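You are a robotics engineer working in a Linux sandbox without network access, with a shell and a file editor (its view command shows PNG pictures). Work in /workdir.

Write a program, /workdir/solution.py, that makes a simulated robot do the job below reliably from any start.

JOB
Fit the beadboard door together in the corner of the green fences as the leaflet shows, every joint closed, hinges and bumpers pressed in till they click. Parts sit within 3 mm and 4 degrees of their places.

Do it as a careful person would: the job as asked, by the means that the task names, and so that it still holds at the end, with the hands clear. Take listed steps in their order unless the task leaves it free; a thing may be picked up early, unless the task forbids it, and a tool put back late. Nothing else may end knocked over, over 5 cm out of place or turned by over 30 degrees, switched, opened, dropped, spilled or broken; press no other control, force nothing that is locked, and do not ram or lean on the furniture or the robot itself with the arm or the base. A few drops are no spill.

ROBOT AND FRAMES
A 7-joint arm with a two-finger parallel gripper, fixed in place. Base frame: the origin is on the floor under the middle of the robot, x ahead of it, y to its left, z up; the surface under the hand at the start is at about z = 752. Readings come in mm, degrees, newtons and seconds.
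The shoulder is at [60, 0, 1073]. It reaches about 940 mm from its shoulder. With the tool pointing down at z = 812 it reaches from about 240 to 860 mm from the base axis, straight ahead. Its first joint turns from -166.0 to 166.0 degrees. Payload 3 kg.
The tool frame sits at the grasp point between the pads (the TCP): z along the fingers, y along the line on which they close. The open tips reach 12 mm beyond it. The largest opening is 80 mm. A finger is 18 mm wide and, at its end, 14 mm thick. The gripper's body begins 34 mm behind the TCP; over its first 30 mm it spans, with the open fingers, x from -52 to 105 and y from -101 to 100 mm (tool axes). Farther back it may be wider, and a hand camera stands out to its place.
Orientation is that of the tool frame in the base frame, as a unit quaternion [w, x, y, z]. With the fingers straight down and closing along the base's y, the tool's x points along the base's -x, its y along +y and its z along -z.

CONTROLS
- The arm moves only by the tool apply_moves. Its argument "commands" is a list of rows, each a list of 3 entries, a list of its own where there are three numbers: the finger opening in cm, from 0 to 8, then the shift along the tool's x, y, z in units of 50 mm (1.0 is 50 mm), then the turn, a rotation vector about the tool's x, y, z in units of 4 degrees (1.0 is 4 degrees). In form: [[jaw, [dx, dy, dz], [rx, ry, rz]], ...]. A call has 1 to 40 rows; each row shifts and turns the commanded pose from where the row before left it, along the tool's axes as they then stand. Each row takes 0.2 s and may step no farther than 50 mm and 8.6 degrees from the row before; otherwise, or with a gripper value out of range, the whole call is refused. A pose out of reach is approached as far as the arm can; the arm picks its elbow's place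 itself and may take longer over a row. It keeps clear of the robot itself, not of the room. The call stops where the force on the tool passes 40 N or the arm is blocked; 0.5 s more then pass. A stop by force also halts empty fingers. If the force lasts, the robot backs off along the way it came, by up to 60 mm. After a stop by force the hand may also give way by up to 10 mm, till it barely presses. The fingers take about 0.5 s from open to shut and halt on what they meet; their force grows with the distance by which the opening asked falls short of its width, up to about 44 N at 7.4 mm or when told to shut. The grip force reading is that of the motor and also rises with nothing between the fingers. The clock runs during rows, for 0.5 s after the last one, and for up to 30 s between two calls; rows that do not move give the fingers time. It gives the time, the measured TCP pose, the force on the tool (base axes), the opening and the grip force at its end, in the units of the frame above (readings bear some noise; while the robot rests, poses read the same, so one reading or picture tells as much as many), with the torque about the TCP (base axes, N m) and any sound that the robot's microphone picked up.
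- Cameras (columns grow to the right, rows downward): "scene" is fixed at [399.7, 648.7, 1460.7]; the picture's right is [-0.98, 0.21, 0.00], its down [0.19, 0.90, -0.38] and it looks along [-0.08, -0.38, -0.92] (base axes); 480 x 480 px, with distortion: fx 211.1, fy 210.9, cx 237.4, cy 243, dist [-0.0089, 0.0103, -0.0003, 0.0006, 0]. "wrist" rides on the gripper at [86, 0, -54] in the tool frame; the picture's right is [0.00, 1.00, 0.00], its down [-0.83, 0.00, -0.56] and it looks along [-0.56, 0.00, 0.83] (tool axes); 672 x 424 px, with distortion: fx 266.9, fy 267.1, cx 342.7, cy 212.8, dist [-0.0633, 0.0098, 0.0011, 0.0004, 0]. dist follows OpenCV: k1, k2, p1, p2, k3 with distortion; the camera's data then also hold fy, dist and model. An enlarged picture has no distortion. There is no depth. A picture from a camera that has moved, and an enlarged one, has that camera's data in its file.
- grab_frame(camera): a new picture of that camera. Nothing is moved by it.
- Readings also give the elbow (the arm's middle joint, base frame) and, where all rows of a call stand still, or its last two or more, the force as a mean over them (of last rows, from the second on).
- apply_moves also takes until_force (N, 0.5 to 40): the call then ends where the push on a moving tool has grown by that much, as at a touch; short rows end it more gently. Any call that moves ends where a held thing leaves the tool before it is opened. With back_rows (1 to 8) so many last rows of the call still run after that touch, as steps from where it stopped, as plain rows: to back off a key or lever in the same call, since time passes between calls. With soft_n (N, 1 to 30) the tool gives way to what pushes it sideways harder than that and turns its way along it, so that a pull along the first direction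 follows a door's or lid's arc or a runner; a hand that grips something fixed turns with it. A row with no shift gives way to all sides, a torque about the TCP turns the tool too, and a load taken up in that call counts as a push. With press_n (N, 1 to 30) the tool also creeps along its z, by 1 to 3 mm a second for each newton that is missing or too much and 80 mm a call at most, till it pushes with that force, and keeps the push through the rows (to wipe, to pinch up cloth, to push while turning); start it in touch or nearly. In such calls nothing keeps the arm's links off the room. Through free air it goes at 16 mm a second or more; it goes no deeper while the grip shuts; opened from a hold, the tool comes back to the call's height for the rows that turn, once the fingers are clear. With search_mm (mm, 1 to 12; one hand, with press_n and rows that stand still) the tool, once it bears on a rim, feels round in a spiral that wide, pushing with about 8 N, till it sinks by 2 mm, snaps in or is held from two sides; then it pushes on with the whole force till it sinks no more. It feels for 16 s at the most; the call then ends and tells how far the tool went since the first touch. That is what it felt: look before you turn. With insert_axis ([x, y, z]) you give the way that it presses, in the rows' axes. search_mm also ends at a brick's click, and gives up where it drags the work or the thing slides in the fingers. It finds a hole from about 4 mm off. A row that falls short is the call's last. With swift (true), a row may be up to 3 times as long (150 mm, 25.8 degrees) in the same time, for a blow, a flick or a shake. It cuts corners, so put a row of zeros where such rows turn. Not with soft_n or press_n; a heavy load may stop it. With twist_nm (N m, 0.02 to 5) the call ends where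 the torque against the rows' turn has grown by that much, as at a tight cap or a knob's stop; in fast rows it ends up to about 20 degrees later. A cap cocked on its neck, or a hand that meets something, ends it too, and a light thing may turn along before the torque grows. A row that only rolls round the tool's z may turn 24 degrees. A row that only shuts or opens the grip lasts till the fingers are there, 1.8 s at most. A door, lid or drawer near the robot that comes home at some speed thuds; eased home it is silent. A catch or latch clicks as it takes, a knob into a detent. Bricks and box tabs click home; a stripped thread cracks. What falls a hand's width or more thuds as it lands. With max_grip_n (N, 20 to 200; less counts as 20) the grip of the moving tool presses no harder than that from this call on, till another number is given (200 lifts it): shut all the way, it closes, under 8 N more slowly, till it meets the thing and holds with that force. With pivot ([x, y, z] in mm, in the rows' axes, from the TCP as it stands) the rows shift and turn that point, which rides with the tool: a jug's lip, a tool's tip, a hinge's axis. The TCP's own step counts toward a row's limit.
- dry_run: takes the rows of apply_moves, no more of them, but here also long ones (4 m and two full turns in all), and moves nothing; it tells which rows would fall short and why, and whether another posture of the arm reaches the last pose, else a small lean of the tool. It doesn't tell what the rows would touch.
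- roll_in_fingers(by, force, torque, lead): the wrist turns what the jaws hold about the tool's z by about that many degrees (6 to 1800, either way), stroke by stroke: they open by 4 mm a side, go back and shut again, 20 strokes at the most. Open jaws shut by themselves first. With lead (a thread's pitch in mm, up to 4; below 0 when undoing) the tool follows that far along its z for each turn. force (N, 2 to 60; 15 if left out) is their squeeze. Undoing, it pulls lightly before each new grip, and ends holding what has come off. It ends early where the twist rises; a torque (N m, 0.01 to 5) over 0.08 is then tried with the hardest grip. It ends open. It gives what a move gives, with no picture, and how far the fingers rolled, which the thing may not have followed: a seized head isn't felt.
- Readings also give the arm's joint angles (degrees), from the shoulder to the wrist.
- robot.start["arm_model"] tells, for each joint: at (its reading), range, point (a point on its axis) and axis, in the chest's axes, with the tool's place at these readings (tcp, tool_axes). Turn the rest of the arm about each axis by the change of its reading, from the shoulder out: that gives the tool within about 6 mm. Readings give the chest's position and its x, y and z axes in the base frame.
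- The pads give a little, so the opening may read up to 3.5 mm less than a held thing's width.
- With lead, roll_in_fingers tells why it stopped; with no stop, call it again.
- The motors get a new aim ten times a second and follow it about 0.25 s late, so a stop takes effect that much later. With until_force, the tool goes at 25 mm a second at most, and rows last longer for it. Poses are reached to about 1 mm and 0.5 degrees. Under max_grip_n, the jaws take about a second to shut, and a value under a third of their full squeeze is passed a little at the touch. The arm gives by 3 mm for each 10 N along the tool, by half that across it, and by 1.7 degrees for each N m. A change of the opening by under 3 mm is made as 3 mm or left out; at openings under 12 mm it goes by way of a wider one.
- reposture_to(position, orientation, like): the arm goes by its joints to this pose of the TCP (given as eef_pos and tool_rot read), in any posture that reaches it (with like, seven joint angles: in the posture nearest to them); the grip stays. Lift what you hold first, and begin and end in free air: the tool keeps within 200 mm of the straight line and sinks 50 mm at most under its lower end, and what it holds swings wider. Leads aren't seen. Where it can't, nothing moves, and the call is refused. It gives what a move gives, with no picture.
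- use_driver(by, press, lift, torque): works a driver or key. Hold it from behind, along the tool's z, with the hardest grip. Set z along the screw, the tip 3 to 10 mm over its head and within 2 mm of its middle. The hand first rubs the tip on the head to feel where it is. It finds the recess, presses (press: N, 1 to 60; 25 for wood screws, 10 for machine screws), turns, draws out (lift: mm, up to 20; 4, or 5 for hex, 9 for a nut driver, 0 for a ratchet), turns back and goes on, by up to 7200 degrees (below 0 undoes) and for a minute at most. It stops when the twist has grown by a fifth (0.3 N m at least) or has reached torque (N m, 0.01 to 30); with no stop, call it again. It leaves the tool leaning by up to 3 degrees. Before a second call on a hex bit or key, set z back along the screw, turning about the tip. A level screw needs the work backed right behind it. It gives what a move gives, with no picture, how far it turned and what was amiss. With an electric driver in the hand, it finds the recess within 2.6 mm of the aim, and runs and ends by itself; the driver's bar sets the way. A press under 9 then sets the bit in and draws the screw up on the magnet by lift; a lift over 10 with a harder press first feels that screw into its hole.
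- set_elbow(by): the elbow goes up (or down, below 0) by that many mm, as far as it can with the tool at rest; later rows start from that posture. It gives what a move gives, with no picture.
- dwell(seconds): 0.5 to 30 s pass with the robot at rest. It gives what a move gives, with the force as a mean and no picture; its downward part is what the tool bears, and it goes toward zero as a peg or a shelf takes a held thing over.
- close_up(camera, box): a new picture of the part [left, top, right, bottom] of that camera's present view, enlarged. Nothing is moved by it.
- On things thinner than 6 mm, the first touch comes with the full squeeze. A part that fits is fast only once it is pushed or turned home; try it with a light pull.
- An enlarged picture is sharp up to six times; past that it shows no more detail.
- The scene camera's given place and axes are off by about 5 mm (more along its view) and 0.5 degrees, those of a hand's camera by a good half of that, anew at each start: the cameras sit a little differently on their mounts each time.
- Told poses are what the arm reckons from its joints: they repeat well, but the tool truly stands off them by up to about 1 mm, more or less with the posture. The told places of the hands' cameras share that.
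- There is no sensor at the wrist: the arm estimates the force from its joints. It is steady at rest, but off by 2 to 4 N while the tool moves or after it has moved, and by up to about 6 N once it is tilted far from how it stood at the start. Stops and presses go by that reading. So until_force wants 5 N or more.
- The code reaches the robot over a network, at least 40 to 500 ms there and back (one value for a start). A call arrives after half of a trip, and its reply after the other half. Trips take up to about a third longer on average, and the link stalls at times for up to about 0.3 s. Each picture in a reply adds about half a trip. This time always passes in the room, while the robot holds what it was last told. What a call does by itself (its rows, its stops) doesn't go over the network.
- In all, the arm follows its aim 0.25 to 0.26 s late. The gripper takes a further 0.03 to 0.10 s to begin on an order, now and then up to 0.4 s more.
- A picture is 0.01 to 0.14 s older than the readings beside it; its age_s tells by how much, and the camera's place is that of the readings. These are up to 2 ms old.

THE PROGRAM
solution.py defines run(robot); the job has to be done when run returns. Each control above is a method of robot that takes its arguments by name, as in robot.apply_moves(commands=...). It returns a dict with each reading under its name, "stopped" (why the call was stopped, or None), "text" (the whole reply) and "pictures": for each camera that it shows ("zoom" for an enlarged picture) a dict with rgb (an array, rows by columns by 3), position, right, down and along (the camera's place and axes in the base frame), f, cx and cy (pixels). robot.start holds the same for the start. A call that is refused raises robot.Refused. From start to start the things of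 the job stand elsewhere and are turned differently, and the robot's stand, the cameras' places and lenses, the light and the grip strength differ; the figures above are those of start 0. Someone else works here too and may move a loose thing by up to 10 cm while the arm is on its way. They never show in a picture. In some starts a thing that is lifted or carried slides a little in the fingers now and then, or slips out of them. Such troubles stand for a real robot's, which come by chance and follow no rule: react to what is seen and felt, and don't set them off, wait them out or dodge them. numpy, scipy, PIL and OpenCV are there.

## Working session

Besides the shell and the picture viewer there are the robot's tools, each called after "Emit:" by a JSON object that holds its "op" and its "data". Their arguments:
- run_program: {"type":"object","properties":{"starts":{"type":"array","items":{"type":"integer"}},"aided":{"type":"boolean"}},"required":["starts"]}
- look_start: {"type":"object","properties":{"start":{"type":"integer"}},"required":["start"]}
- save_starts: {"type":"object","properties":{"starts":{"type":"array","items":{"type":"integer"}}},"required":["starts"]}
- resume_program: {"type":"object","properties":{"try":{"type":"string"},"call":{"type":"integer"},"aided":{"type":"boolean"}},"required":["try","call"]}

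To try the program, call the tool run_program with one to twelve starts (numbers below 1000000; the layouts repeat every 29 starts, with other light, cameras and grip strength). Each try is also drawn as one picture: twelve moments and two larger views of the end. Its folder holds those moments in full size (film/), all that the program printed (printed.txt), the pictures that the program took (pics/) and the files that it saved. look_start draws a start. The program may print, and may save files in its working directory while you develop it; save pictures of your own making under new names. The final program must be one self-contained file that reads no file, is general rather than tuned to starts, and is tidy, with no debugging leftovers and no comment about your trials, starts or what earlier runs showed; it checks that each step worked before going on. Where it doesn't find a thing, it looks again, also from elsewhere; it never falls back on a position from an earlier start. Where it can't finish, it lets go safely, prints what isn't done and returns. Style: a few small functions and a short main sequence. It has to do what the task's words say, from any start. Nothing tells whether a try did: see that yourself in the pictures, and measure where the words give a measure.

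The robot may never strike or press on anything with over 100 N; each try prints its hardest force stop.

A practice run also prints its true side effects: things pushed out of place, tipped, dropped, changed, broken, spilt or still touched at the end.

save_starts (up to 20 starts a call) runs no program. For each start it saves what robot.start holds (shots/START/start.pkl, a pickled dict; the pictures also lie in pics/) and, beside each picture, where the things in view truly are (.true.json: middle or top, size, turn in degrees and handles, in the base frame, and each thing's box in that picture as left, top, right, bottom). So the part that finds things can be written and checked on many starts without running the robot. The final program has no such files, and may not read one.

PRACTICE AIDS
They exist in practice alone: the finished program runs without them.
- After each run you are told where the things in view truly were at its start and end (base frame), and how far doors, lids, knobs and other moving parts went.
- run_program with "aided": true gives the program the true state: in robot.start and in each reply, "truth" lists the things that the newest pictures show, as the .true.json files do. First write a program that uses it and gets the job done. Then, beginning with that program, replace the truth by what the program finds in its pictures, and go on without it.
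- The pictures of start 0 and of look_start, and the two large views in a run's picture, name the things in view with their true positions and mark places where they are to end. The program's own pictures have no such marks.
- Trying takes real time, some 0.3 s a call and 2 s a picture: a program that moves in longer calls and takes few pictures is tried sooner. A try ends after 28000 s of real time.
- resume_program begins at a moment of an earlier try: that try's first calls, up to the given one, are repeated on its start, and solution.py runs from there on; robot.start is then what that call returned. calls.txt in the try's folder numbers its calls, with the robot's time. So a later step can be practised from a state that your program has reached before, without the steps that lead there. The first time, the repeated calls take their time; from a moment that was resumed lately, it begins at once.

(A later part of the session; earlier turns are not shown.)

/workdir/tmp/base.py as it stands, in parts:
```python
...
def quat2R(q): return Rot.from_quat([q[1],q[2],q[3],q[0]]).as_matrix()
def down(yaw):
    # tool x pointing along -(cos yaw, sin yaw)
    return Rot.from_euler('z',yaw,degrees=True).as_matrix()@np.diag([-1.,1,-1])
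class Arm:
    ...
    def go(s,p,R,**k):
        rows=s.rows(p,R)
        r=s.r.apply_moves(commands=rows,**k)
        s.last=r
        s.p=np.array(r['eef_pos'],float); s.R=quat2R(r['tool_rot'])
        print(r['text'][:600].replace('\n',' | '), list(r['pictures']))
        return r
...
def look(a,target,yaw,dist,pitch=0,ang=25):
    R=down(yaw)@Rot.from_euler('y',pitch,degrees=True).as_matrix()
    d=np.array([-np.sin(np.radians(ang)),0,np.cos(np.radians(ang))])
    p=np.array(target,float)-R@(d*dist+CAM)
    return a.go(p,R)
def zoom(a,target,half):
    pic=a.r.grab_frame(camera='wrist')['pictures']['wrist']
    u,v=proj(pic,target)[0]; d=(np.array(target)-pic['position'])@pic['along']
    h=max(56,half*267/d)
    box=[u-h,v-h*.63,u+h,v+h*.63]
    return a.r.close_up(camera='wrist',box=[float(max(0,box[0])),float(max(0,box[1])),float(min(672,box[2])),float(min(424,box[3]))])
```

View /workdir/tmp/m1.png

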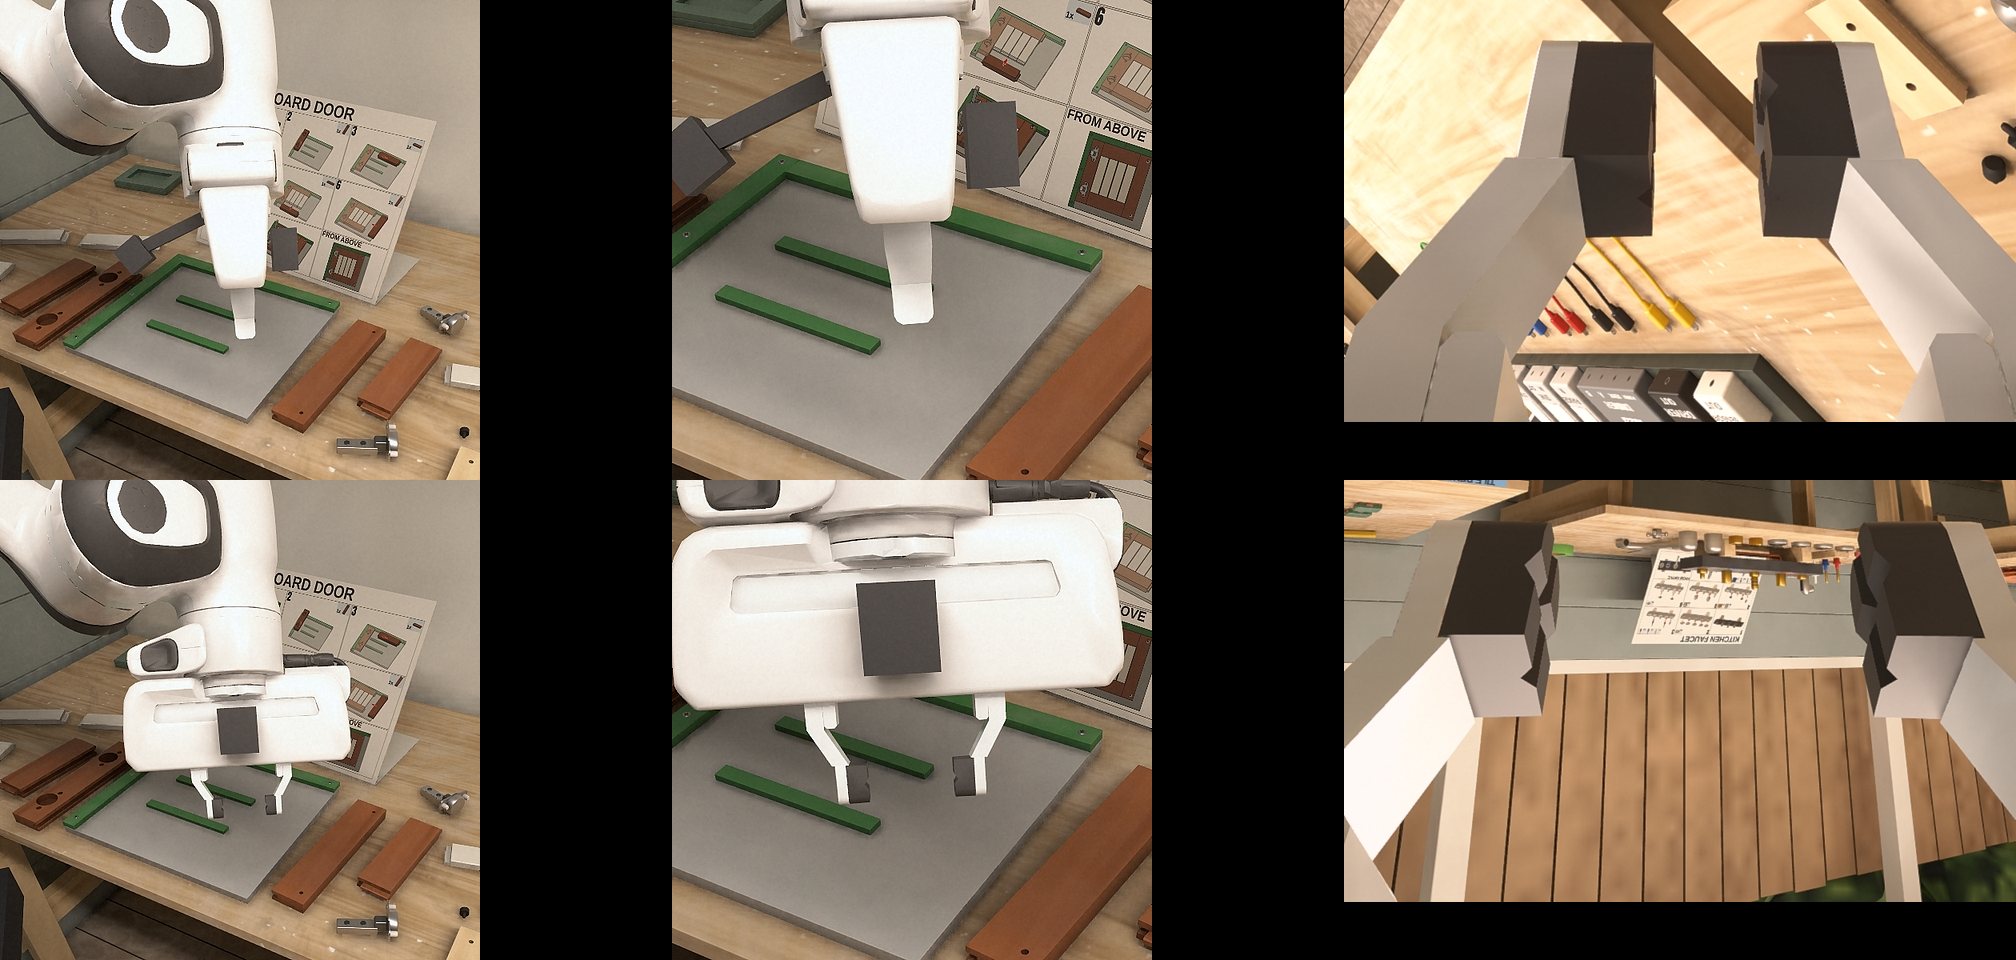

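```bash
cd /workdir; cat tmp/base.py > solution.py; cat >> solution.py <<'E'
import os,time
def run(robot):
    print(os.getcwd(), os.path.exists('/workdir/tmp/base.py'))
    a=Arm(robot)
    def show(tag,r): print(tag,r['time_s'],r['eef_pos'],r['tool_rot'],r['contact_force'],r['gripper_width'],r['grip_force'],r['stopped'])
    a.go([450,250,950],down(0))
    for i in range(3): show('zero',robot.apply_moves(commands=[[8,[0,0,0],[0,0,0]]]))
    for i in range(6): show('x+0.3',robot.apply_moves(commands=[[8,[-0.3/50,0,0],[0,0,0]]]))
    for i in range(4): show('y+1',robot.apply_moves(commands=[[8,[0,1/50,0],[0,0,0]]]))
    for i in range(3): show('x+40',robot.apply_moves(commands=[[8,[-.8,0,0],[0,0,0]]]))
    for i in range(3): show('x-40',robot.apply_moves(commands=[[8,[.8,0,0],[0,0,0]]]))
    show('dwell',robot.dwell(seconds=1))
    r=robot.dry_run(commands=[[8,[-12,0,0],[0,0,0]]]); print(r)
    r=robot.dry_run(commands=[[8,[-2,0,0],[0,0,0]]]); print(r)
    r=robot.dry_run(commands=[[8,[0,0,0],[0,0,40]]]); print(r)
    r=robot.apply_moves(commands=[[8,[0,0,0],[0,0,0]]]); print(r.keys())
    a.p=np.array(r['eef_pos']); a.R=quat2R(r['tool_rot'])
    C=np.array([455,250,760.])
    for yaw,pitch,dist in ((45,20,330),(0,20,330),(-45,20,330),(-45,0,300),(45,0,300),(90,20,330),(135,20,330),(135,0,300),(180,20,330),(220,20,330),(45,34,400),(45,34,260)):
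        if yaw==45 and pitch==34 and dist==400: a.go(a.p,down(130))
        look(a,C,yaw,dist,pitch=pitch,ang=25)
        robot.dwell(seconds=0.5)
        robot.grab_frame(camera='wrist')
    # touch the base
    a.jaw=0
    a.go([400,200,790],down(45))
    robot.close_up(camera='wrist',box=[262,280,422,400])
    r=a.go([400,200,745],down(45),until_force=6)
    show('dwell',robot.dwell(seconds=1))
    for i in range(12): show('z+0.5',robot.apply_moves(commands=[[0,[0,0,-0.5/50],[0,0,0]]]))
    a.jaw=8
    a.go([400,200,800],down(45))
    robot.close_up(camera='wrist',box=[172,270,332,390])
    robot.close_up(camera='wrist',box=[352,270,512,390])
    a.jaw=4
    a.go([400,200,800],down(45))
    robot.close_up(camera='wrist',box=[232,270,452,400])
E
```

```text
(no output)
```

Emit:
{"op": "run_program", "data": {"starts": [0], "aided": true}}

```text
start 0: the program ran to its end; ended at 80 s after 83 calls; force stops 0; side effects: none; picture: runs/007_start0/film.png
truly, at the start (base frame, mm): hinge stile middle [286.0, 387.0, 749.0], turned -45.0 degrees; closing stile middle [625.0, 96.0, 749.0], turned 138.0 degrees; door rail middle [195.0, 455.0, 749.0], turned -44.0 degrees; door rail middle [659.0, -7.0, 749.0], turned 131.0 degrees; beadboard slat middle [175.0, 625.0, 746.0], turned -148.0 degrees; beadboard slat middle [725.0, -64.0, 746.0], turned -40.0 degrees; beadboard slat middle [332.0, 691.0, 746.0], turned 140.0 degrees; beadboard slat middle [-7.0, 600.0, 746.0], turned -44.0 degrees; press-in hinge middle [826.0, -149.0, 758.0], turned -141.0 degrees; press-in hinge middle [837.0, 89.0, 758.0], turned -154.0 degrees; door bumper middle [795.0, -215.0, 746.0], turned 113.0 degrees; door leaflet middle [690.0, 557.0, 873.0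], turned -56.0 degrees
truly, at the end (base frame, mm): hinge stile middle [286.0, 387.0, 749.0], turned -45.0 degrees; closing stile middle [625.0, 96.0, 749.0], turned 138.0 degrees; door rail middle [195.0, 455.0, 749.0], turned -44.0 degrees; door rail middle [659.0, -7.0, 749.0], turned 131.0 degrees; beadboard slat middle [175.0, 625.0, 746.0], turned -148.0 degrees; beadboard slat middle [725.0, -64.0, 746.0], turned -40.0 degrees; beadboard slat middle [332.0, 691.0, 746.0], turned 140.0 degrees; beadboard slat middle [-7.0, 600.0, 746.0], turned -44.0 degrees; press-in hinge middle [826.0, -149.0, 758.0], turned -141.0 degrees; press-in hinge middle [837.0, 89.0, 758.0], turned -154.0 degrees
 7.0, -26.4] | elbow: [207.1, 108.9, 1342.9] | joints allow a turn about the tool's z of: [180.0, -240.0] | chest position: [-0.0, -0.2, 1072.8] | chest axes: [[1.0, 0.0, 0.0], [0.0, 1.0, 0.0], [0.0, 0.0, 1.0]] | stopped in row 1: the force on the tool changed by as much as was asked; the commanded pose now lies on the row's line, as far along as the tool got []
dwell 67.3 [400.5, 200.2, 764.4] [-0.001, -0.383, 0.924, 0.002] [0.3, 0.1, 1.9] 0.0 34.1 None
z+0.5 68.1 [400.5, 200.2, 764.4] [-0.001, -0.383, 0.924, 0.002] [0.2, 0.4, 1.9] 0.0 33.6 None
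z+0.5 68.9 [399.3, 200.4, 765.5] [-0.001, -0.383, 0.924, 0.002] [0.5, 0.3, 1.0] 0.0 33.5 None
z+0.5 69.8 [399.4, 200.4, 765.4] [-0.001, -0.383, 0.924, 0.002] [0.3, 0.3, 1.0] 0.0 33.5 None
z+0.5 70.6 [399.5, 200.5, 766.4] [-0.001, -0.383, 0.924, 0.002] [0.6, 0.1, 0.8] 0.0 34.3 None
z+0.5 71.4 [399.5, 200.4, 766.3] [-0.001, -0.383, 0.924, 0.002] [0.7, 0.1, 0.8] 0.0 33.9 None
z+0.5 72.2 [399.5, 200.4, 767.5] [-0.001, -0.383, 0.924, 0.002] [0.8, -0.2, 0.9] 0.0 34.0 None
z+0.5 73.1 [399.6, 200.3, 767.4] [-0.001, -0.383, 0.924, 0.002] [0.9, -0.3, 0.9] 0.0 33.9 None
z+0.5 73.9 [399.4, 200.6, 768.5] [-0.001, -0.384, 0.924, 0.002] [0.9, -0.2, 0.9] 0.0 34.3 None
z+0.5 74.8 [399.4, 200.5, 768.4] [-0.001, -0.383, 0.924, 0.002] [0.9, -0.1, 1.0] 0.0 34.1 None
z+0.5 75.6 [399.6, 200.4, 769.4] [-0.001, -0.384, 0.924, 0.002] [0.9, -0.4, 0.9] 0.0 33.6 None
z+0.5 76.4 [399.7, 200.4, 769.3] [-0.001, -0.383, 0.924, 0.002] [1.0, -0.4, 0.9] 0.0 34.3 None
z+0.5 77.2 [399.4, 200.4, 770.4] [-0.001, -0.383, 0.924, 0.002] [0.8, -0.2, 0.6] 0.0 34.2 None
time_s: 78.6 | eef_pos: [399.1, 200.3, 805.2] | tool_rot: [0.001, -0.382, 0.924, 0.0] | contact_force: [1.1, 0.6, 1.1] | ft_torque: [0.01, 0.19, 0.06] | gripper_width: 80.0 | grip_force: 0.0 | joint angles: [44.6, 11.0, -11.8, 156.3, 9.7, 12.9, -21.3] | elbow: [170.9, 86.0, 1367.9] | joints allow a turn about the tool's z of: [180.0, -240.0] | chest position: [-0.0, -0.2, 1072.8] | chest axes: [[1.0, 0.0, 0.0], [0.0, 1.0, 0.0], [0.0, 0.0, 1.0]] []
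time_s: 79.8 | eef_pos: [400.1, 200.5, 800.8] | tool_rot: [0.001, -0.383, 0.924, 0.0] | contact_force: [0.3, 1.4, 1.6] | ft_torque: [-0.09, 0.08, 0.05] | gripper_width: 40.2 | grip_force: 0.1 | joint angles: [44.0, 12.0, -11.1, 156.0, 10.5, 12.3, -22.1] | elbow: [175.0, 89.0, 1364.9] | joints allow a turn about the tool's z of: [180.0, -240.0] | chest position: [-0.0, -0.2, 1072.8] | chest axes: [[1.0, 0.0, 0.0], [0.0, 1.0, 0.0], [0.0, 0.0, 1.0]] []
```

```bash
cd /workdir; cut -c1-700 runs/007_start0/printed.txt | sed -e 's/| elbow.*//' | cut -c1-600; ls runs/007_start0/pics/*.png
```

```text
/workdir/runs/007_start0 True
time_s: 1.0 | eef_pos: [450.8, 249.1, 949.5] | tool_rot: [-0.002, -0.001, 1.0, 0.0] | contact_force: [-0.8, 1.0, 1.5] | ft_torque: [-0.06, 0.07, 0.2] | gripper_width: 80.0 | grip_force: 0.0 | joint angles: [36.0, -3.6, -3.5, 142.8, -0.2, 40.9, 32.6] 
zero 1.8 [450.5, 249.2, 949.7] [0.0, -0.001, 1.0, 0.0] [-0.9, 1.1, 1.9] 80.0 0.1 None
zero 2.7 [450.5, 249.3, 949.7] [0.0, -0.001, 1.0, 0.0] [-0.8, 1.3, 1.7] 80.0 0.1 None
zero 3.5 [450.5, 249.3, 949.7] [0.0, -0.001, 1.0, 0.0] [-0.8, 1.2, 1.7] 80.0 0.1 None
x+0.3 4.3 [450.5, 249.2, 949.7] [0.0, -0.001, 1.0, 0.0] [-0.9, 1.3, 1.9] 80.0 0.1 None
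x+0.3 5.1 [451.0, 249.8, 950.0] [0.0, -0.001, 1.0, 0.0] [-0.5, 0.4, 1.5] 80.0 0.0 None
x+0.3 6.0 [451.0, 249.7, 950.0] [0.0, -0.001, 1.0, 0.0] [-0.4, 0.5, 1.3] 80.0 0.0 None
x+0.3 6.8 [451.0, 249.7, 950.0] [0.0, -0.001, 1.0, 0.0] [-0.4, 0.5, 1.3] 80.0 0.0 None
x+0.3 7.6 [451.9, 249.5, 949.9] [0.0, -0.001, 1.0, 0.0] [-0.6, 0.7, 1.3] 80.0 0.1 None
x+0.3 8.4 [451.9, 249.5, 949.9] [0.0, -0.001, 1.0, 0.0] [-0.6, 0.7, 1.3] 80.0 0.1 None
y+1 9.3 [452.2, 250.5, 950.0] [0.0, -0.001, 1.0, 0.0] [-0.5, 0.1, 1.1] 80.0 0.0 None
y+1 10.1 [452.1, 251.5, 950.1] [0.0, -0.001, 1.0, 0.0] [-0.3, -0.4, 0.7] 80.0 0.0 None
y+1 10.9 [452.5, 252.8, 949.9] [0.0, -0.001, 1.0, 0.0] [-0.1, -0.3, 1.0] 80.0 0.0 None
y+1 11.7 [451.7, 253.6, 950.0] [0.0, -0.001, 1.0, 0.0] [0.7, -1.2, 1.1] 80.0 0.1 None
x+40 12.7 [491.9, 253.7, 949.6] [-0.001, -0.001, 1.0, 0.0] [0.2, -1.1, 0.9] 80.0 0.0 None
x+40 13.5 [532.8, 253.7, 950.1] [-0.001, 0.0, 1.0, 0.0] [0.2, 1.1, 0.8] 80.0 0.1 None
x+40 14.3 [571.9, 253.5, 950.1] [-0.001, -0.001, 1.0, 0.0] [0.0, 0.2, 0.3] 80.0 0.1 None
x-40 15.2 [531.7, 253.7, 949.9] [0.001, 0.0, 1.0, 0.0] [0.4, 1.4, 1.7] 80.0 0.1 None
x-40 16.0 [491.6, 253.8, 950.2] [0.002, -0.001, 1.0, 0.0] [0.9, 0.2, 1.6] 80.0 0.0 None
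x-40 16.8 [452.2, 254.1, 950.0] [0.002, -0.001, 1.0, 0.0] [1.2, 0.1, -0.3] 80.0 0.1 None
dwell 18.4 [452.5, 253.9, 950.0] [0.0, -0.001, 1.0, 0.0] [1.3, 0.0, 0.0] 80.0 0.0 None
{'stopped': None, 'text': 'would fall short: row 1 (row 1: the arm is stretched; short by 231.0 mm and 0.0 degrees; no clear posture reaches the last pose from here)', 'would fall short': 'row 1 (row 1: the arm is stretched; short by 231.0 mm and 0.0 degrees; no clear posture reaches the last pose from here)', 'truth': [{'name': 'hinge stile', 'centre': [286.0, 387.0, 749.0], 'size': [54.0, 260.0, 19.0], 'yaw': -45.0, 'tilt': 0, 'foot_top_z': [740.0, 759.0]}, {'name': 'closing stile', 'centre': [625.0, 96.0, 749.0], 'size': [54.0, 260.0, 19.0], 'yaw': 138.0, 'tilt': 0, 'foot_top_z': [740.0, 75
{'stopped': None, 'text': 'every row is in reach', 'every row is in reach': '', 'truth': [{'name': 'hinge stile', 'centre': [286.0, 387.0, 749.0], 'size': [54.0, 260.0, 19.0], 'yaw': -45.0, 'tilt': 0, 'foot_top_z': [740.0, 759.0]}, {'name': 'closing stile', 'centre': [625.0, 96.0, 749.0], 'size': [54.0, 260.0, 19.0], 'yaw': 138.0, 'tilt': 0, 'foot_top_z': [740.0, 759.0]}, {'name': 'door rail', 'centre': [195.0, 455.0, 749.0], 'size': [54.0, 190.0, 19.0], 'yaw': -44.0, 'tilt': 0, 'foot_top_z': [740.0, 759.0]}, {'name': 'door rail', 'centre': [659.0, -7.0, 749.0], 'size': [54.0, 190.0, 19.0], 'y
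{'stopped': None, 'text': 'would fall short: row 1 (row 1: joint 2, 7 at its end (1 is at the shoulder); short by 1.0 mm and 23.0 degrees; another posture of the arm reaches the last pose)', 'would fall short': 'row 1 (row 1: joint 2, 7 at its end (1 is at the shoulder); short by 1.0 mm and 23.0 degrees; another posture of the arm reaches the last pose)', 'truth': [{'name': 'hinge stile', 'centre': [286.0, 387.0, 749.0], 'size': [54.0, 260.0, 19.0], 'yaw': -45.0, 'tilt': 0, 'foot_top_z': [740.0, 759.0]}, {'name': 'closing stile', 'centre': [625.0, 96.0, 749.0], 'size': [54.0, 260.0, 19.0], 'ya
dict_keys(['stopped', 'text', 'time_s', 'eef_pos', 'tool_rot', 'contact_force', 'mean force', 'ft_torque', 'gripper_width', 'grip_force', 'joint angles', 'elbow', "joints allow a turn about the tool's z of", 'chest position', 'chest axes', 'truth', 'pictures'])
time_s: 21.7 | eef_pos: [478.9, 273.2, 1008.2] | tool_rot: [-0.159, -0.377, 0.91, -0.065] | contact_force: [0.5, 0.7, -0.8] | ft_torque: [0.03, 0.02, -0.08] | gripper_width: 80.0 | grip_force: 0.0 | joint angles: [35.1, 7.0, -0.7, 116.6, -3.5, 75.9, -9.2] 
time_s: 24.8 | eef_pos: [488.8, 250.4, 1009.1] | tool_rot: [-0.175, 0.003, 0.985, -0.003] | contact_force: [0.2, 1.8, -0.1] | ft_torque: [-0.42, 0.21, 0.09] | gripper_width: 80.0 | grip_force: 0.0 | joint angles: [31.4, 5.5, -4.5, 118.7, 9.5, 74.2, 23.1] 
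time_s: 28.0 | eef_pos: [477.9, 225.9, 1008.4] | tool_rot: [-0.163, 0.376, 0.91, 0.067] | contact_force: [1.4, 1.4, -0.4] | ft_torque: [-0.12, 0.35, 0.17] | gripper_width: 80.0 | grip_force: 0.1 | joint angles: [28.6, -3.5, -6.3, 131.8, 20.9, 61.4, 55.6] 
time_s: 30.5 | eef_pos: [426.1, 279.2, 977.8] | tool_rot: [0.005, 0.382, 0.924, 0.002] | contact_force: [0.6, -0.2, 0.7] | ft_torque: [0.11, 0.18, -0.07] | gripper_width: 80.0 | grip_force: 0.0 | joint angles: [32.9, -7.5, 4.5, 142.5, 0.3, 44.6, 82.1] 
time_s: 34.9 | eef_pos: [426.8, 221.2, 977.5] | tool_rot: [-0.003, -0.382, 0.924, 0.002] | contact_force: [0.4, 2.2, 1.4] | ft_torque: [-0.11, 0.21, 0.05] | gripper_width: 80.0 | grip_force: 0.1 | joint angles: [41.2, -12.7, -10.3, 147.7, -2.8, 45.0, -11.8] 
time_s: 38.3 | eef_pos: [454.7, 283.5, 1008.5] | tool_rot: [0.123, 0.696, -0.696, 0.124] | contact_force: [-0.2, -0.2, 1.5] | ft_torque: [0.26, -0.09, 0.05] | gripper_width: 80.0 | grip_force: 0.0 | joint angles: [45.8, 1.0, -4.9, 125.5, -16.3, 67.8, -41.0] 
time_s: 41.4 | eef_pos: [431.2, 274.3, 1008.9] | tool_rot: [0.066, 0.91, -0.377, 0.161] | contact_force: [1.3, 0.7, 0.5] | ft_torque: [0.07, 0.2, -0.2] | gripper_width: 80.0 | grip_force: 0.1 | joint angles: [46.5, -10.1, -4.2, 140.7, -26.9, 51.4, -75.3] 
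time_s: 44.0 | eef_pos: [484.3, 220.4, 977.4] | tool_rot: [-0.002, 0.925, -0.38, -0.001] | contact_force: [-0.2, 1.3, 0.5] | ft_torque: [-0.22, 0.26, 0.01] | gripper_width: 80.0 | grip_force: 0.0 | joint angles: [43.5, -4.6, -16.1, 138.9, -1.5, 45.4, -106.8] 
time_s: 47.3 | eef_pos: [421.3, 250.8, 1008.7] | tool_rot: [0.002, 0.985, -0.001, 0.174] | contact_force: [0.7, -1.5, 1.2] | ft_torque: [0.37, 0.01, 0.04] | gripper_width: 80.0 | grip_force: 0.1 | joint angles: [47.5, -19.8, -11.4, 153.9, -30.0, 32.8, -120.1] 
time_s: 50.4 | eef_pos: [429.3, 229.0, 1008.6] | tool_rot: [-0.061, 0.925, 0.338, 0.164] | contact_force: [-0.6, 1.4, 1.1] | ft_torque: [-0.13, 0.08, 0.05] | gripper_width: 80.0 | grip_force: 0.1 | joint angles: [60.8, -25.3, -33.3, 158.0, -22.2, 25.1, -173.7] 
time_s: 54.8 | eef_pos: [428.5, 228.8, 1008.9] | tool_rot: [0.004, 0.903, -0.429, 0.0] | contact_force: [0.7, 1.2, 0.0] | ft_torque: [-0.06, 0.07, 0.18] | gripper_width: 80.0 | grip_force: 0.1 | joint angles: [47.3, -15.2, -15.3, 144.6, -5.4, 50.6, -93.2] 
time_s: 57.8 | eef_pos: [528.3, 323.9, 1063.1] | tool_rot: [-0.268, -0.369, 0.883, -0.113] | contact_force: [1.0, 0.5, -0.4] | ft_torque: [-0.15, 0.21, -0.15] | gripper_width: 80.0 | grip_force: 0.1 | joint angles: [47.4, 27.8, -14.0, 79.8, -0.5, 106.2, -12.3] 
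time_s: 60.6 | eef_pos: [512.3, 307.1, 923.3] | tool_rot: [-0.272, -0.366, 0.883, -0.113] | contact_force: [0.9, 2.1, 0.8] | ft_torque: [-0.31, 0.31, 0.19] | gripper_width: 80.0 | grip_force: 0.0 | joint angles: [46.5, 30.7, -12.3, 96.3, 0.0, 87.3, -11.1] 
time_s: 63.5 | eef_pos: [400.2, 201.0, 789.7] | tool_rot: [0.001, -0.383, 0.924, 0.002] | contact_force: [1.8, 1.4, 0.9] | ft_torque: [-0.17, 0.21, 0.35] | gripper_width: 0.0 | grip_force: 34.1 | joint angles: [39.6, 14.2, -6.7, 155.5, 10.6, 10.4, -22.4] 
time_s: 65.7 | eef_pos: [400.4, 200.1, 764.6] | tool_rot: [-0.001, -0.383, 0.924, 0.002] | contact_force: [0.4, 0.2, 1.8] | ft_torque: [0.09, 0.07, 0.17] | gripper_width: 0.0 | grip_force: 33.8 | joint angles: [38.9, 19.5, -5.0, 153.9, 15.6, 7.0, -26.4] 
dwell 67.3 [400.5, 200.2, 764.4] [-0.001, -0.383, 0.924, 0.002] [0.3, 0.1, 1.9] 0.0 34.1 None
z+0.5 68.1 [400.5, 200.2, 764.4] [-0.001, -0.383, 0.924, 0.002] [0.2, 0.4, 1.9] 0.0 33.6 None
z+0.5 68.9 [399.3, 200.4, 765.5] [-0.001, -0.383, 0.924, 0.002] [0.5, 0.3, 1.0] 0.0 33.5 None
z+0.5 69.8 [399.4, 200.4, 765.4] [-0.001, -0.383, 0.924, 0.002] [0.3, 0.3, 1.0] 0.0 33.5 None
z+0.5 70.6 [399.5, 200.5, 766.4] [-0.001, -0.383, 0.924, 0.002] [0.6, 0.1, 0.8] 0.0 34.3 None
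z+0.5 71.4 [399.5, 200.4, 766.3] [-0.001, -0.383, 0.924, 0.002] [0.7, 0.1, 0.8] 0.0 33.9 None
z+0.5 72.2 [399.5, 200.4, 767.5] [-0.001, -0.383, 0.924, 0.002] [0.8, -0.2, 0.9] 0.0 34.0 None
z+0.5 73.1 [399.6, 200.3, 767.4] [-0.001, -0.383, 0.924, 0.002] [0.9, -0.3, 0.9] 0.0 33.9 None
z+0.5 73.9 [399.4, 200.6, 768.5] [-0.001, -0.384, 0.924, 0.002] [0.9, -0.2, 0.9] 0.0 34.3 None
z+0.5 74.8 [399.4, 200.5, 768.4] [-0.001, -0.383, 0.924, 0.002] [0.9, -0.1, 1.0] 0.0 34.1 None
z+0.5 75.6 [399.6, 200.4, 769.4] [-0.001, -0.384, 0.924, 0.002] [0.9, -0.4, 0.9] 0.0 33.6 None
z+0.5 76.4 [399.7, 200.4, 769.3] [-0.001, -0.383, 0.924, 0.002] [1.0, -0.4, 0.9] 0.0 34.3 None
z+0.5 77.2 [399.4, 200.4, 770.4] [-0.001, -0.383, 0.924, 0.002] [0.8, -0.2, 0.6] 0.0 34.2 None
time_s: 78.6 | eef_pos: [399.1, 200.3, 805.2] | tool_rot: [0.001, -0.382, 0.924, 0.0] | contact_force: [1.1, 0.6, 1.1] | ft_torque: [0.01, 0.19, 0.06] | gripper_width: 80.0 | grip_force: 0.0 | joint angles: [44.6, 11.0, -11.8, 156.3, 9.7, 12.9, -21.3] 
time_s: 79.8 | eef_pos: [400.1, 200.5, 800.8] | tool_rot: [0.001, -0.383, 0.924, 0.0] | contact_force: [0.3, 1.4, 1.6] | ft_torque: [-0.09, 0.08, 0.05] | gripper_width: 40.2 | grip_force: 0.1 | joint angles: [44.0, 12.0, -11.1, 156.0, 10.5, 12.3, -22.1] 
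runs/007_start0/pics/000_scene.png
runs/007_start0/pics/000_wrist.png
runs/007_start0/pics/032_wrist.png
runs/007_start0/pics/035_wrist.png
runs/007_start0/pics/039_wrist.png
runs/007_start0/pics/042_wrist.png
runs/007_start0/pics/046_wrist.png
runs/007_start0/pics/049_wrist.png
runs/007_start0/pics/053_wrist.png
runs/007_start0/pics/056_wrist.png
runs/007_start0/pics/060_wrist.png
runs/007_start0/pics/063_wrist.png
runs/007_start0/pics/068_wrist.png
runs/007_start0/pics/072_wrist.png
runs/007_start0/pics/074_zoom.png
runs/007_start0/pics/093_zoom.png
runs/007_start0/pics/094_zoom.png
runs/007_start0/pics/096_zoom.png
```

```bash
cd /workdir; cat > tmp/dev.py <<'E'
import numpy as np, cv2, json, glob, pickle, sys
from scipy.spatial.transform import Rotation as Rot
from scipy.optimize import least_squares
def load(f):
    p=json.load(open(f.replace('.png','.json')))
    for k in('position','right','down','along','dist'):
        if k in p: p[k]=np.array(p[k],float)
    p['rgb']=cv2.imread(f)[:,:,::-1].copy(); return p
def camRT(p,d=None):
    R=np.c_[p['right'],p['down'],p['along']]; t=p['position']
    if d is not None: t=t+R@d[:3]; R=R@Rot.from_rotvec(np.radians(d[3:6])).as_matrix()
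    return R,t
def proj(p,P,d=None):
    R,t=camRT(p,d)
    Q=(np.atleast_2d(np.array(P,float))-t)@R
    x=Q[:,0]/Q[:,2]; y=Q[:,1]/Q[:,2]
    if d is not None and len(d)>6: x=x*(1+d[6]/100); y=y*(1+d[6]/100)
    if 'dist' in p:
        k1,k2,p1,p2,k3=p['dist']; r2=x*x+y*y; k=1+k1*r2+k2*r2*r2+k3*r2**3
        x,y=x*k+2*p1*x*y+p2*(r2+2*x*x), y*k+p1*(r2+2*y*y)+2*p2*x*y
    uv=np.c_[p['f']*x+p['cx'],p.get('fy',p['f'])*y+p['cy']]
    uv[Q[:,2]<1]=-1e4
    return uv
def ray(p,uv,d=None):
    R,t=camRT(p,d)
    K=np.array([[p['f'],0,p['cx']],[0,p.get('fy',p['f']),p['cy']],[0,0,1]])
    n=cv2.undistortPointsIter(np.array(uv,float).reshape(-1,1,2),K,p.get('dist',np.zeros(5)),None,None,(3,40,1e-9)).reshape(-1,2)
    return t,np.c_[n,np.ones(len(n))]@R.T
def hit(p,uv,z,d=None):
    t,r=ray(p,uv,d); return t+r*((z-t[2])/r[:,2])[:,None]
def ortho(p,o,yaw,xr,yr,z,res,d=None):
    xs=np.arange(xr[0],xr[1],res); ys=np.arange(yr[1],yr[0],-res)
    X,Y=np.meshgrid(xs,ys); c,s=np.cos(np.radians(yaw)),np.sin(np.radians(yaw))
    P=np.c_[o[0]+c*X.ravel()-s*Y.ravel(),o[1]+s*X.ravel()+c*Y.ravel(),np.full(X.size,z)]
    uv=proj(p,P,d).reshape(*X.shape,2).astype(np.float32)
    return cv2.remap(p['rgb'],uv[...,0],uv[...,1],cv2.INTER_CUBIC)
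def save(f,im): cv2.imwrite(f,im[:,:,::-1] if im.ndim==3 else im)
def tile(ims,cols):
    h=max(i.shape[0] for i in ims); w=max(i.shape[1] for i in ims)
    M=np.zeros((-(-len(ims)//cols)*h,cols*w,3),np.uint8)
    for k,i in enumerate(ims):
        if i.ndim==2: i=np.dstack([i]*3)
        M[k//cols*h:k//cols*h+i.shape[0],k%cols*w:k%cols*w+i.shape[1]]=i
    return M
E
python3 - <<'E'
import sys; sys.path.insert(0,'/workdir/tmp')
from dev import *
fs=sorted(glob.glob('/workdir/runs/007_start0/pics/*wrist.png'))[1:]
ps=[load(f) for f in fs]
save('/workdir/tmp/m1.png',tile([ortho(ps[i],[455,250],-45,(-220,220),(-200,220),764,1) for i in (0,2,6,10)],2))
E
```

```text
(no output)
```

View /workdir/tmp/m1.png

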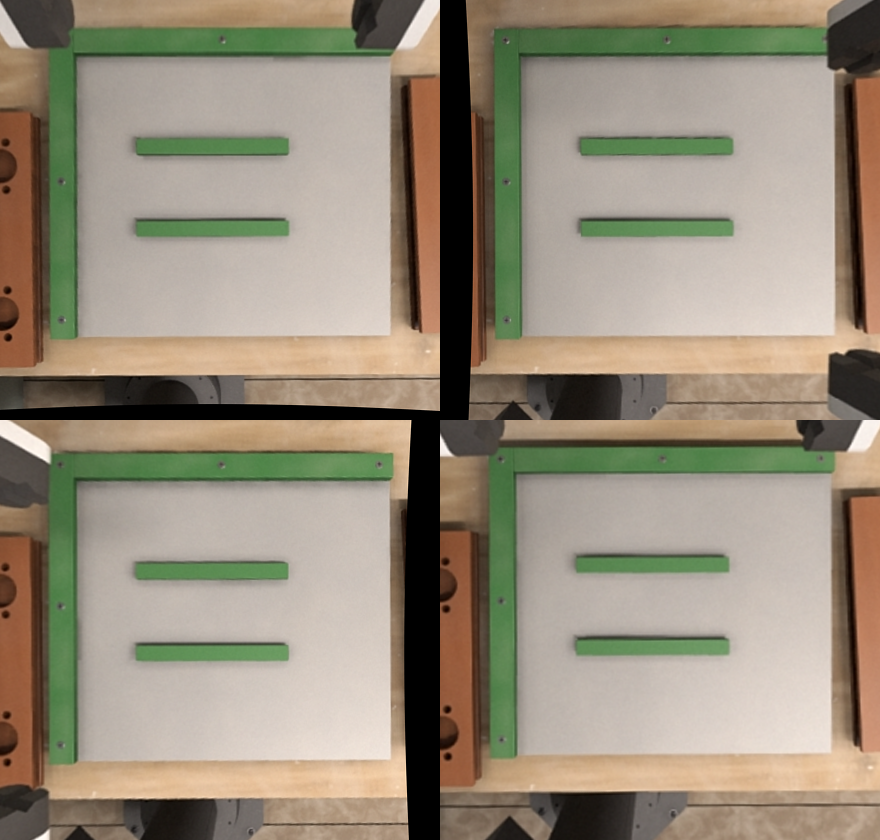

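```bash
cd /workdir; cat > tmp/cal0.py <<'E'
import sys; sys.path.insert(0,'/workdir/tmp')
from dev import *
fs=sorted(glob.glob('/workdir/runs/007_start0/pics/*wrist.png'))[1:]
ps=[load(f) for f in fs]
def W(x,y,z): 
    c,s=np.cos(np.radians(-45)),np.sin(np.radians(-45)); return np.array([455+c*x-s*y,250+s*x+c*y,z])
S=np.array([W(x-220,220-y,764) for x,y in((61,42),(222,42),(380,42),(61,183),(61,322))])
obs=[]
for i,p in enumerate(ps):
    for j,s in enumerate(S):
        im=ortho(p,s,-45,(-11,11),(-11,11),764,0.2).astype(float)
        g=(im[...,1]-(im[...,0]+im[...,2])/2)/(im.sum(2)/3+10)
        m=(g<0.5*np.percentile(g,70)).astype(np.uint8)
        if np.percentile(g,50)<0.2: continue
        n,lab,st,ce=cv2.connectedComponentsWithStats(m)
        for k in range(1,n):
            x,y,w,h,a=st[k]
            if x>0 and y>0 and x+w<110 and y+h<110 and 500<a<2200:
                c,sn=np.cos(np.radians(-45)),np.sin(np.radians(-45))
                X=-11+ce[k][0]*.2;Y=11-ce[k][1]*.2
                P=s+[c*X-sn*Y,sn*X+c*Y,0]
                obs.append((i,j,proj(p,P)[0],a*.04))
print(len(obs), np.median([o[3] for o in obs]))
for nf in (6,7):
    def res(x):
        return np.concatenate([proj(ps[i],x[7:].reshape(5,3)[j],x[:nf])[0]-uv for i,j,uv,_ in obs])
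    r=least_squares(res,np.r_[np.zeros(7),S.ravel()])
    print(r.x[:7].round(2), 'rms',np.sqrt(np.mean(r.fun**2)).round(3))
    X=r.x[7:].reshape(5,3); print(X.round(2))
    print(np.linalg.norm(X[:,None]-X[None],axis=2).round(1))
    print([np.round(np.mean([r.fun[2*k:2*k+2] for k,o in enumerate(obs) if o[0]==i],0),1).tolist() for i in range(len(ps))])
    if nf==6: np.save('/workdir/tmp/cal0.npy',r.x)
E
python3 tmp/cal0.py
```

```text
49 41.72
[-2.01000e+00 -2.16000e+00 -8.80000e-01  1.20000e-01 -5.00000e-02
 -1.20000e-01  6.60725e+03] rms 0.145
[[469.27 488.54 762.08]
 [584.55 374.28 761.67]
 [697.6  261.99 761.74]
 [368.82 387.52 761.45]
 [270.72 288.22 761.87]]
[[  0.  162.3 321.7 142.5 282. ]
 [162.3   0.  159.3 216.1 325.4]
 [321.7 159.3   0.  351.9 427.7]
 [142.5 216.1 351.9   0.  139.6]
 [282.  325.4 427.7 139.6   0. ]]
[[0.1, -0.0], [0.1, -0.0], [-0.1, 0.2], [0.0, 0.1], [0.0, -0.1], [-0.1, -0.1], [0.1, -0.2], [-0.1, 0.2], [-0.0, 0.1], [-0.1, -0.0], [0.2, 0.1], [-0.1, -0.0]]
[-2.02 -2.32 -0.99  0.1  -0.04 -0.12  0.17] rms 0.144
[[469.22 488.25 762.02]
 [584.37 374.14 761.63]
 [697.29 262.   761.69]
 [368.92 387.33 761.43]
 [270.91 288.15 761.79]]
[[  0.  162.1 321.3 142.3 281.7]
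 [162.1   0.  159.1 215.9 325. ]
 [321.3 159.1   0.  351.5 427.2]
 [142.3 215.9 351.5   0.  139.4]
 [281.7 325.  427.2 139.4   0. ]]
[[0.2, -0.0], [0.1, -0.0], [-0.1, 0.2], [0.0, 0.1], [0.0, -0.1], [-0.1, -0.1], [0.1, -0.2], [-0.1, 0.1], [-0.0, 0.1], [-0.1, -0.0], [0.2, 0.1], [-0.1, -0.0]]
```

```bash
cd /workdir; cat > tmp/meas.py <<'E'
import sys; sys.path.insert(0,'/workdir/tmp')
from dev import *
from scipy.ndimage import gaussian_filter1d as gf
from scipy.signal import find_peaks
x=np.load('/workdir/tmp/cal0.npy'); D=x[:6]; S=x[7:].reshape(5,3)
def prof(p,o,yaw,axis,rng,span,z,res=0.1,sig=0.5,thr=.25):
    if axis=='x': im=ortho(p,o,yaw,rng,span,z,res,D).astype(float); v=im.mean(0); c=np.arange(rng[0],rng[1],res)
    else: im=ortho(p,o,yaw,span,rng,z,res,D).astype(float); v=im.mean(1); c=np.arange(rng[1],rng[0],-res)
    if (im.sum(2)==0).mean()>.05: return None
    g=np.linalg.norm(gf(v,sig/res,axis=0,order=1),axis=1)
    k,_=find_peaks(g,height=g.max()*thr,prominence=g.max()*.1)
    R,t=camRT(p,D); cs,sn=np.cos(np.radians(yaw)),np.sin(np.radians(yaw))
    cam=np.array([cs*(t[0]-o[0])+sn*(t[1]-o[1]),-sn*(t[0]-o[0])+cs*(t[1]-o[1]),t[2]])
    sl=(np.mean(rng)-cam[0 if axis=='x' else 1])/(cam[2]-z)
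    return 's%.2f'%sl, c[k].round(1).tolist()
if __name__=='__main__':
    ps=[load(f) for f in sorted(glob.glob('/workdir/runs/007_start0/pics/*wrist.png'))[1:]]
    o=S[0]; yaw=-44.76
    for name,axis,rng,span,z in (('far fence','y',(-25,22),(60,130),761.7),('left fence','x',(-22,25),(-120,-60),761.7),('far end','x',(320,345),(-8,8),761.7),('near end','y',(-305,-280),(-8,8),761.7),
       ('strip1','y',(-125,-85),(100,200),755),('strip2','y',(-210,-170),(100,200),755),('strip x0','x',(60,85),(-110,-100),755),('strip x1','x',(215,245),(-110,-100),755),('base r','x',(320,345),(-200,-100),751.7),('base n','y',(-310,-280),(100,200),751.7)):
        print(name,[prof(ps[i],o,yaw,axis,rng,span,z) for i in (3,4,6,7,8,11)])
E
python3 tmp/meas.py
```

```text
far fence [('s0.66', [11.8, -13.0, -17.5]), ('s1.13', [11.6, -13.2, -20.9]), ('s0.53', [14.4, 11.5, -12.8, -16.3]), ('s0.65', [11.6, -13.0, -17.5]), ('s0.47', [15.1, 11.6, -12.8, -15.9]), ('s0.54', [14.6, 11.4, -12.6, -16.6])]
left fence [None, ('s-0.58', [-18.6, -11.7, 12.7, 16.6]), ('s-0.57', [-18.9, -11.6, 12.3, 16.4]), ('s-1.06', [-11.5, 13.5, 20.4]), ('s-0.54', [-19.4, -11.7, 12.9, 16.4]), ('s-0.62', [-21.0, -17.9, -11.7, 12.7, 17.0])]
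far end [('s1.13', [335.6]), ('s0.64', [336.0]), ('s0.44', [335.4]), None, None, ('s0.67', [323.6, 327.2, 330.1, 332.6, 342.2])]
near end [None, ('s0.06', [-282.5, -302.2]), ('s-0.35', [-301.6]), ('s-0.43', [-281.6, -283.5, -302.0]), ('s-0.42', [-301.3]), ('s-0.59', [-301.4])]
strip1 [('s0.27', [-95.7, -98.0, -113.0, -114.9]), ('s0.73', [-95.8, -111.9, -115.5]), ('s0.21', [-95.4, -98.1, -114.9]), ('s0.26', [-95.7, -115.0]), ('s0.15', [-95.8, -98.2, -114.8]), ('s0.14', [-95.6, -98.1, -114.7])]
strip2 [('s-0.03', [-179.1, -182.4, -198.4]), ('s0.42', [-180.2, -196.3, -198.6]), ('s-0.04', [-179.1, -182.2, -198.2]), ('s-0.04', [-179.4, -182.5, -198.5]), ('s-0.10', [-179.5, -182.8, -198.3]), ('s-0.19', [-178.6, -181.2, -183.1, -198.7])]
strip x0 [('s0.16', [70.1, 74.1, 75.7]), ('s-0.31', [72.8]), ('s-0.35', [70.7]), ('s-0.78', [71.6]), ('s-0.31', [69.4, 73.1]), ('s-0.33', [69.7, 72.6])]
strip x1 [('s0.73', [232.7]), ('s0.25', [230.8]), ('s0.12', [230.1]), ('s-0.21', [228.8, 230.3]), ('s0.16', [230.5]), ('s0.27', [230.5])]
base r [('s1.09', [336.9]), ('s0.62', [336.9]), ('s0.43', [336.4]), None, ('s0.46', [336.9]), ('s0.65', [336.5])]
base n [('s-0.41', [-301.5]), ('s0.04', [-301.5]), ('s-0.35', [-301.7]), ('s-0.42', [-302.0]), ('s-0.41', [-301.9]), ('s-0.58', [-301.7])]
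```

```bash
cd /workdir; python3 - <<'E'
import sys; sys.path.insert(0,'/workdir/tmp')
from meas import *
ps=[load(f) for f in sorted(glob.glob('/workdir/runs/007_start0/pics/*wrist.png'))[1:]]
a=[ortho(ps[i],S[0],-44.76,(-30,30),(-315,-265),761.7,.2,D) for i in (4,6)]+[ortho(ps[i],S[0],-44.76,(290,350),(-25,25),761.7,.2,D) for i in (4,6)]
zs=[load(f)['rgb'] for f in sorted(glob.glob('/workdir/runs/007_start0/pics/*zoom.png'))]
save('tmp/m1.png',np.vstack([np.pad(tile(a,4),((0,0),(0,144),(0,0))),tile(zs,2)]))
E
```

```text
(no output)
```

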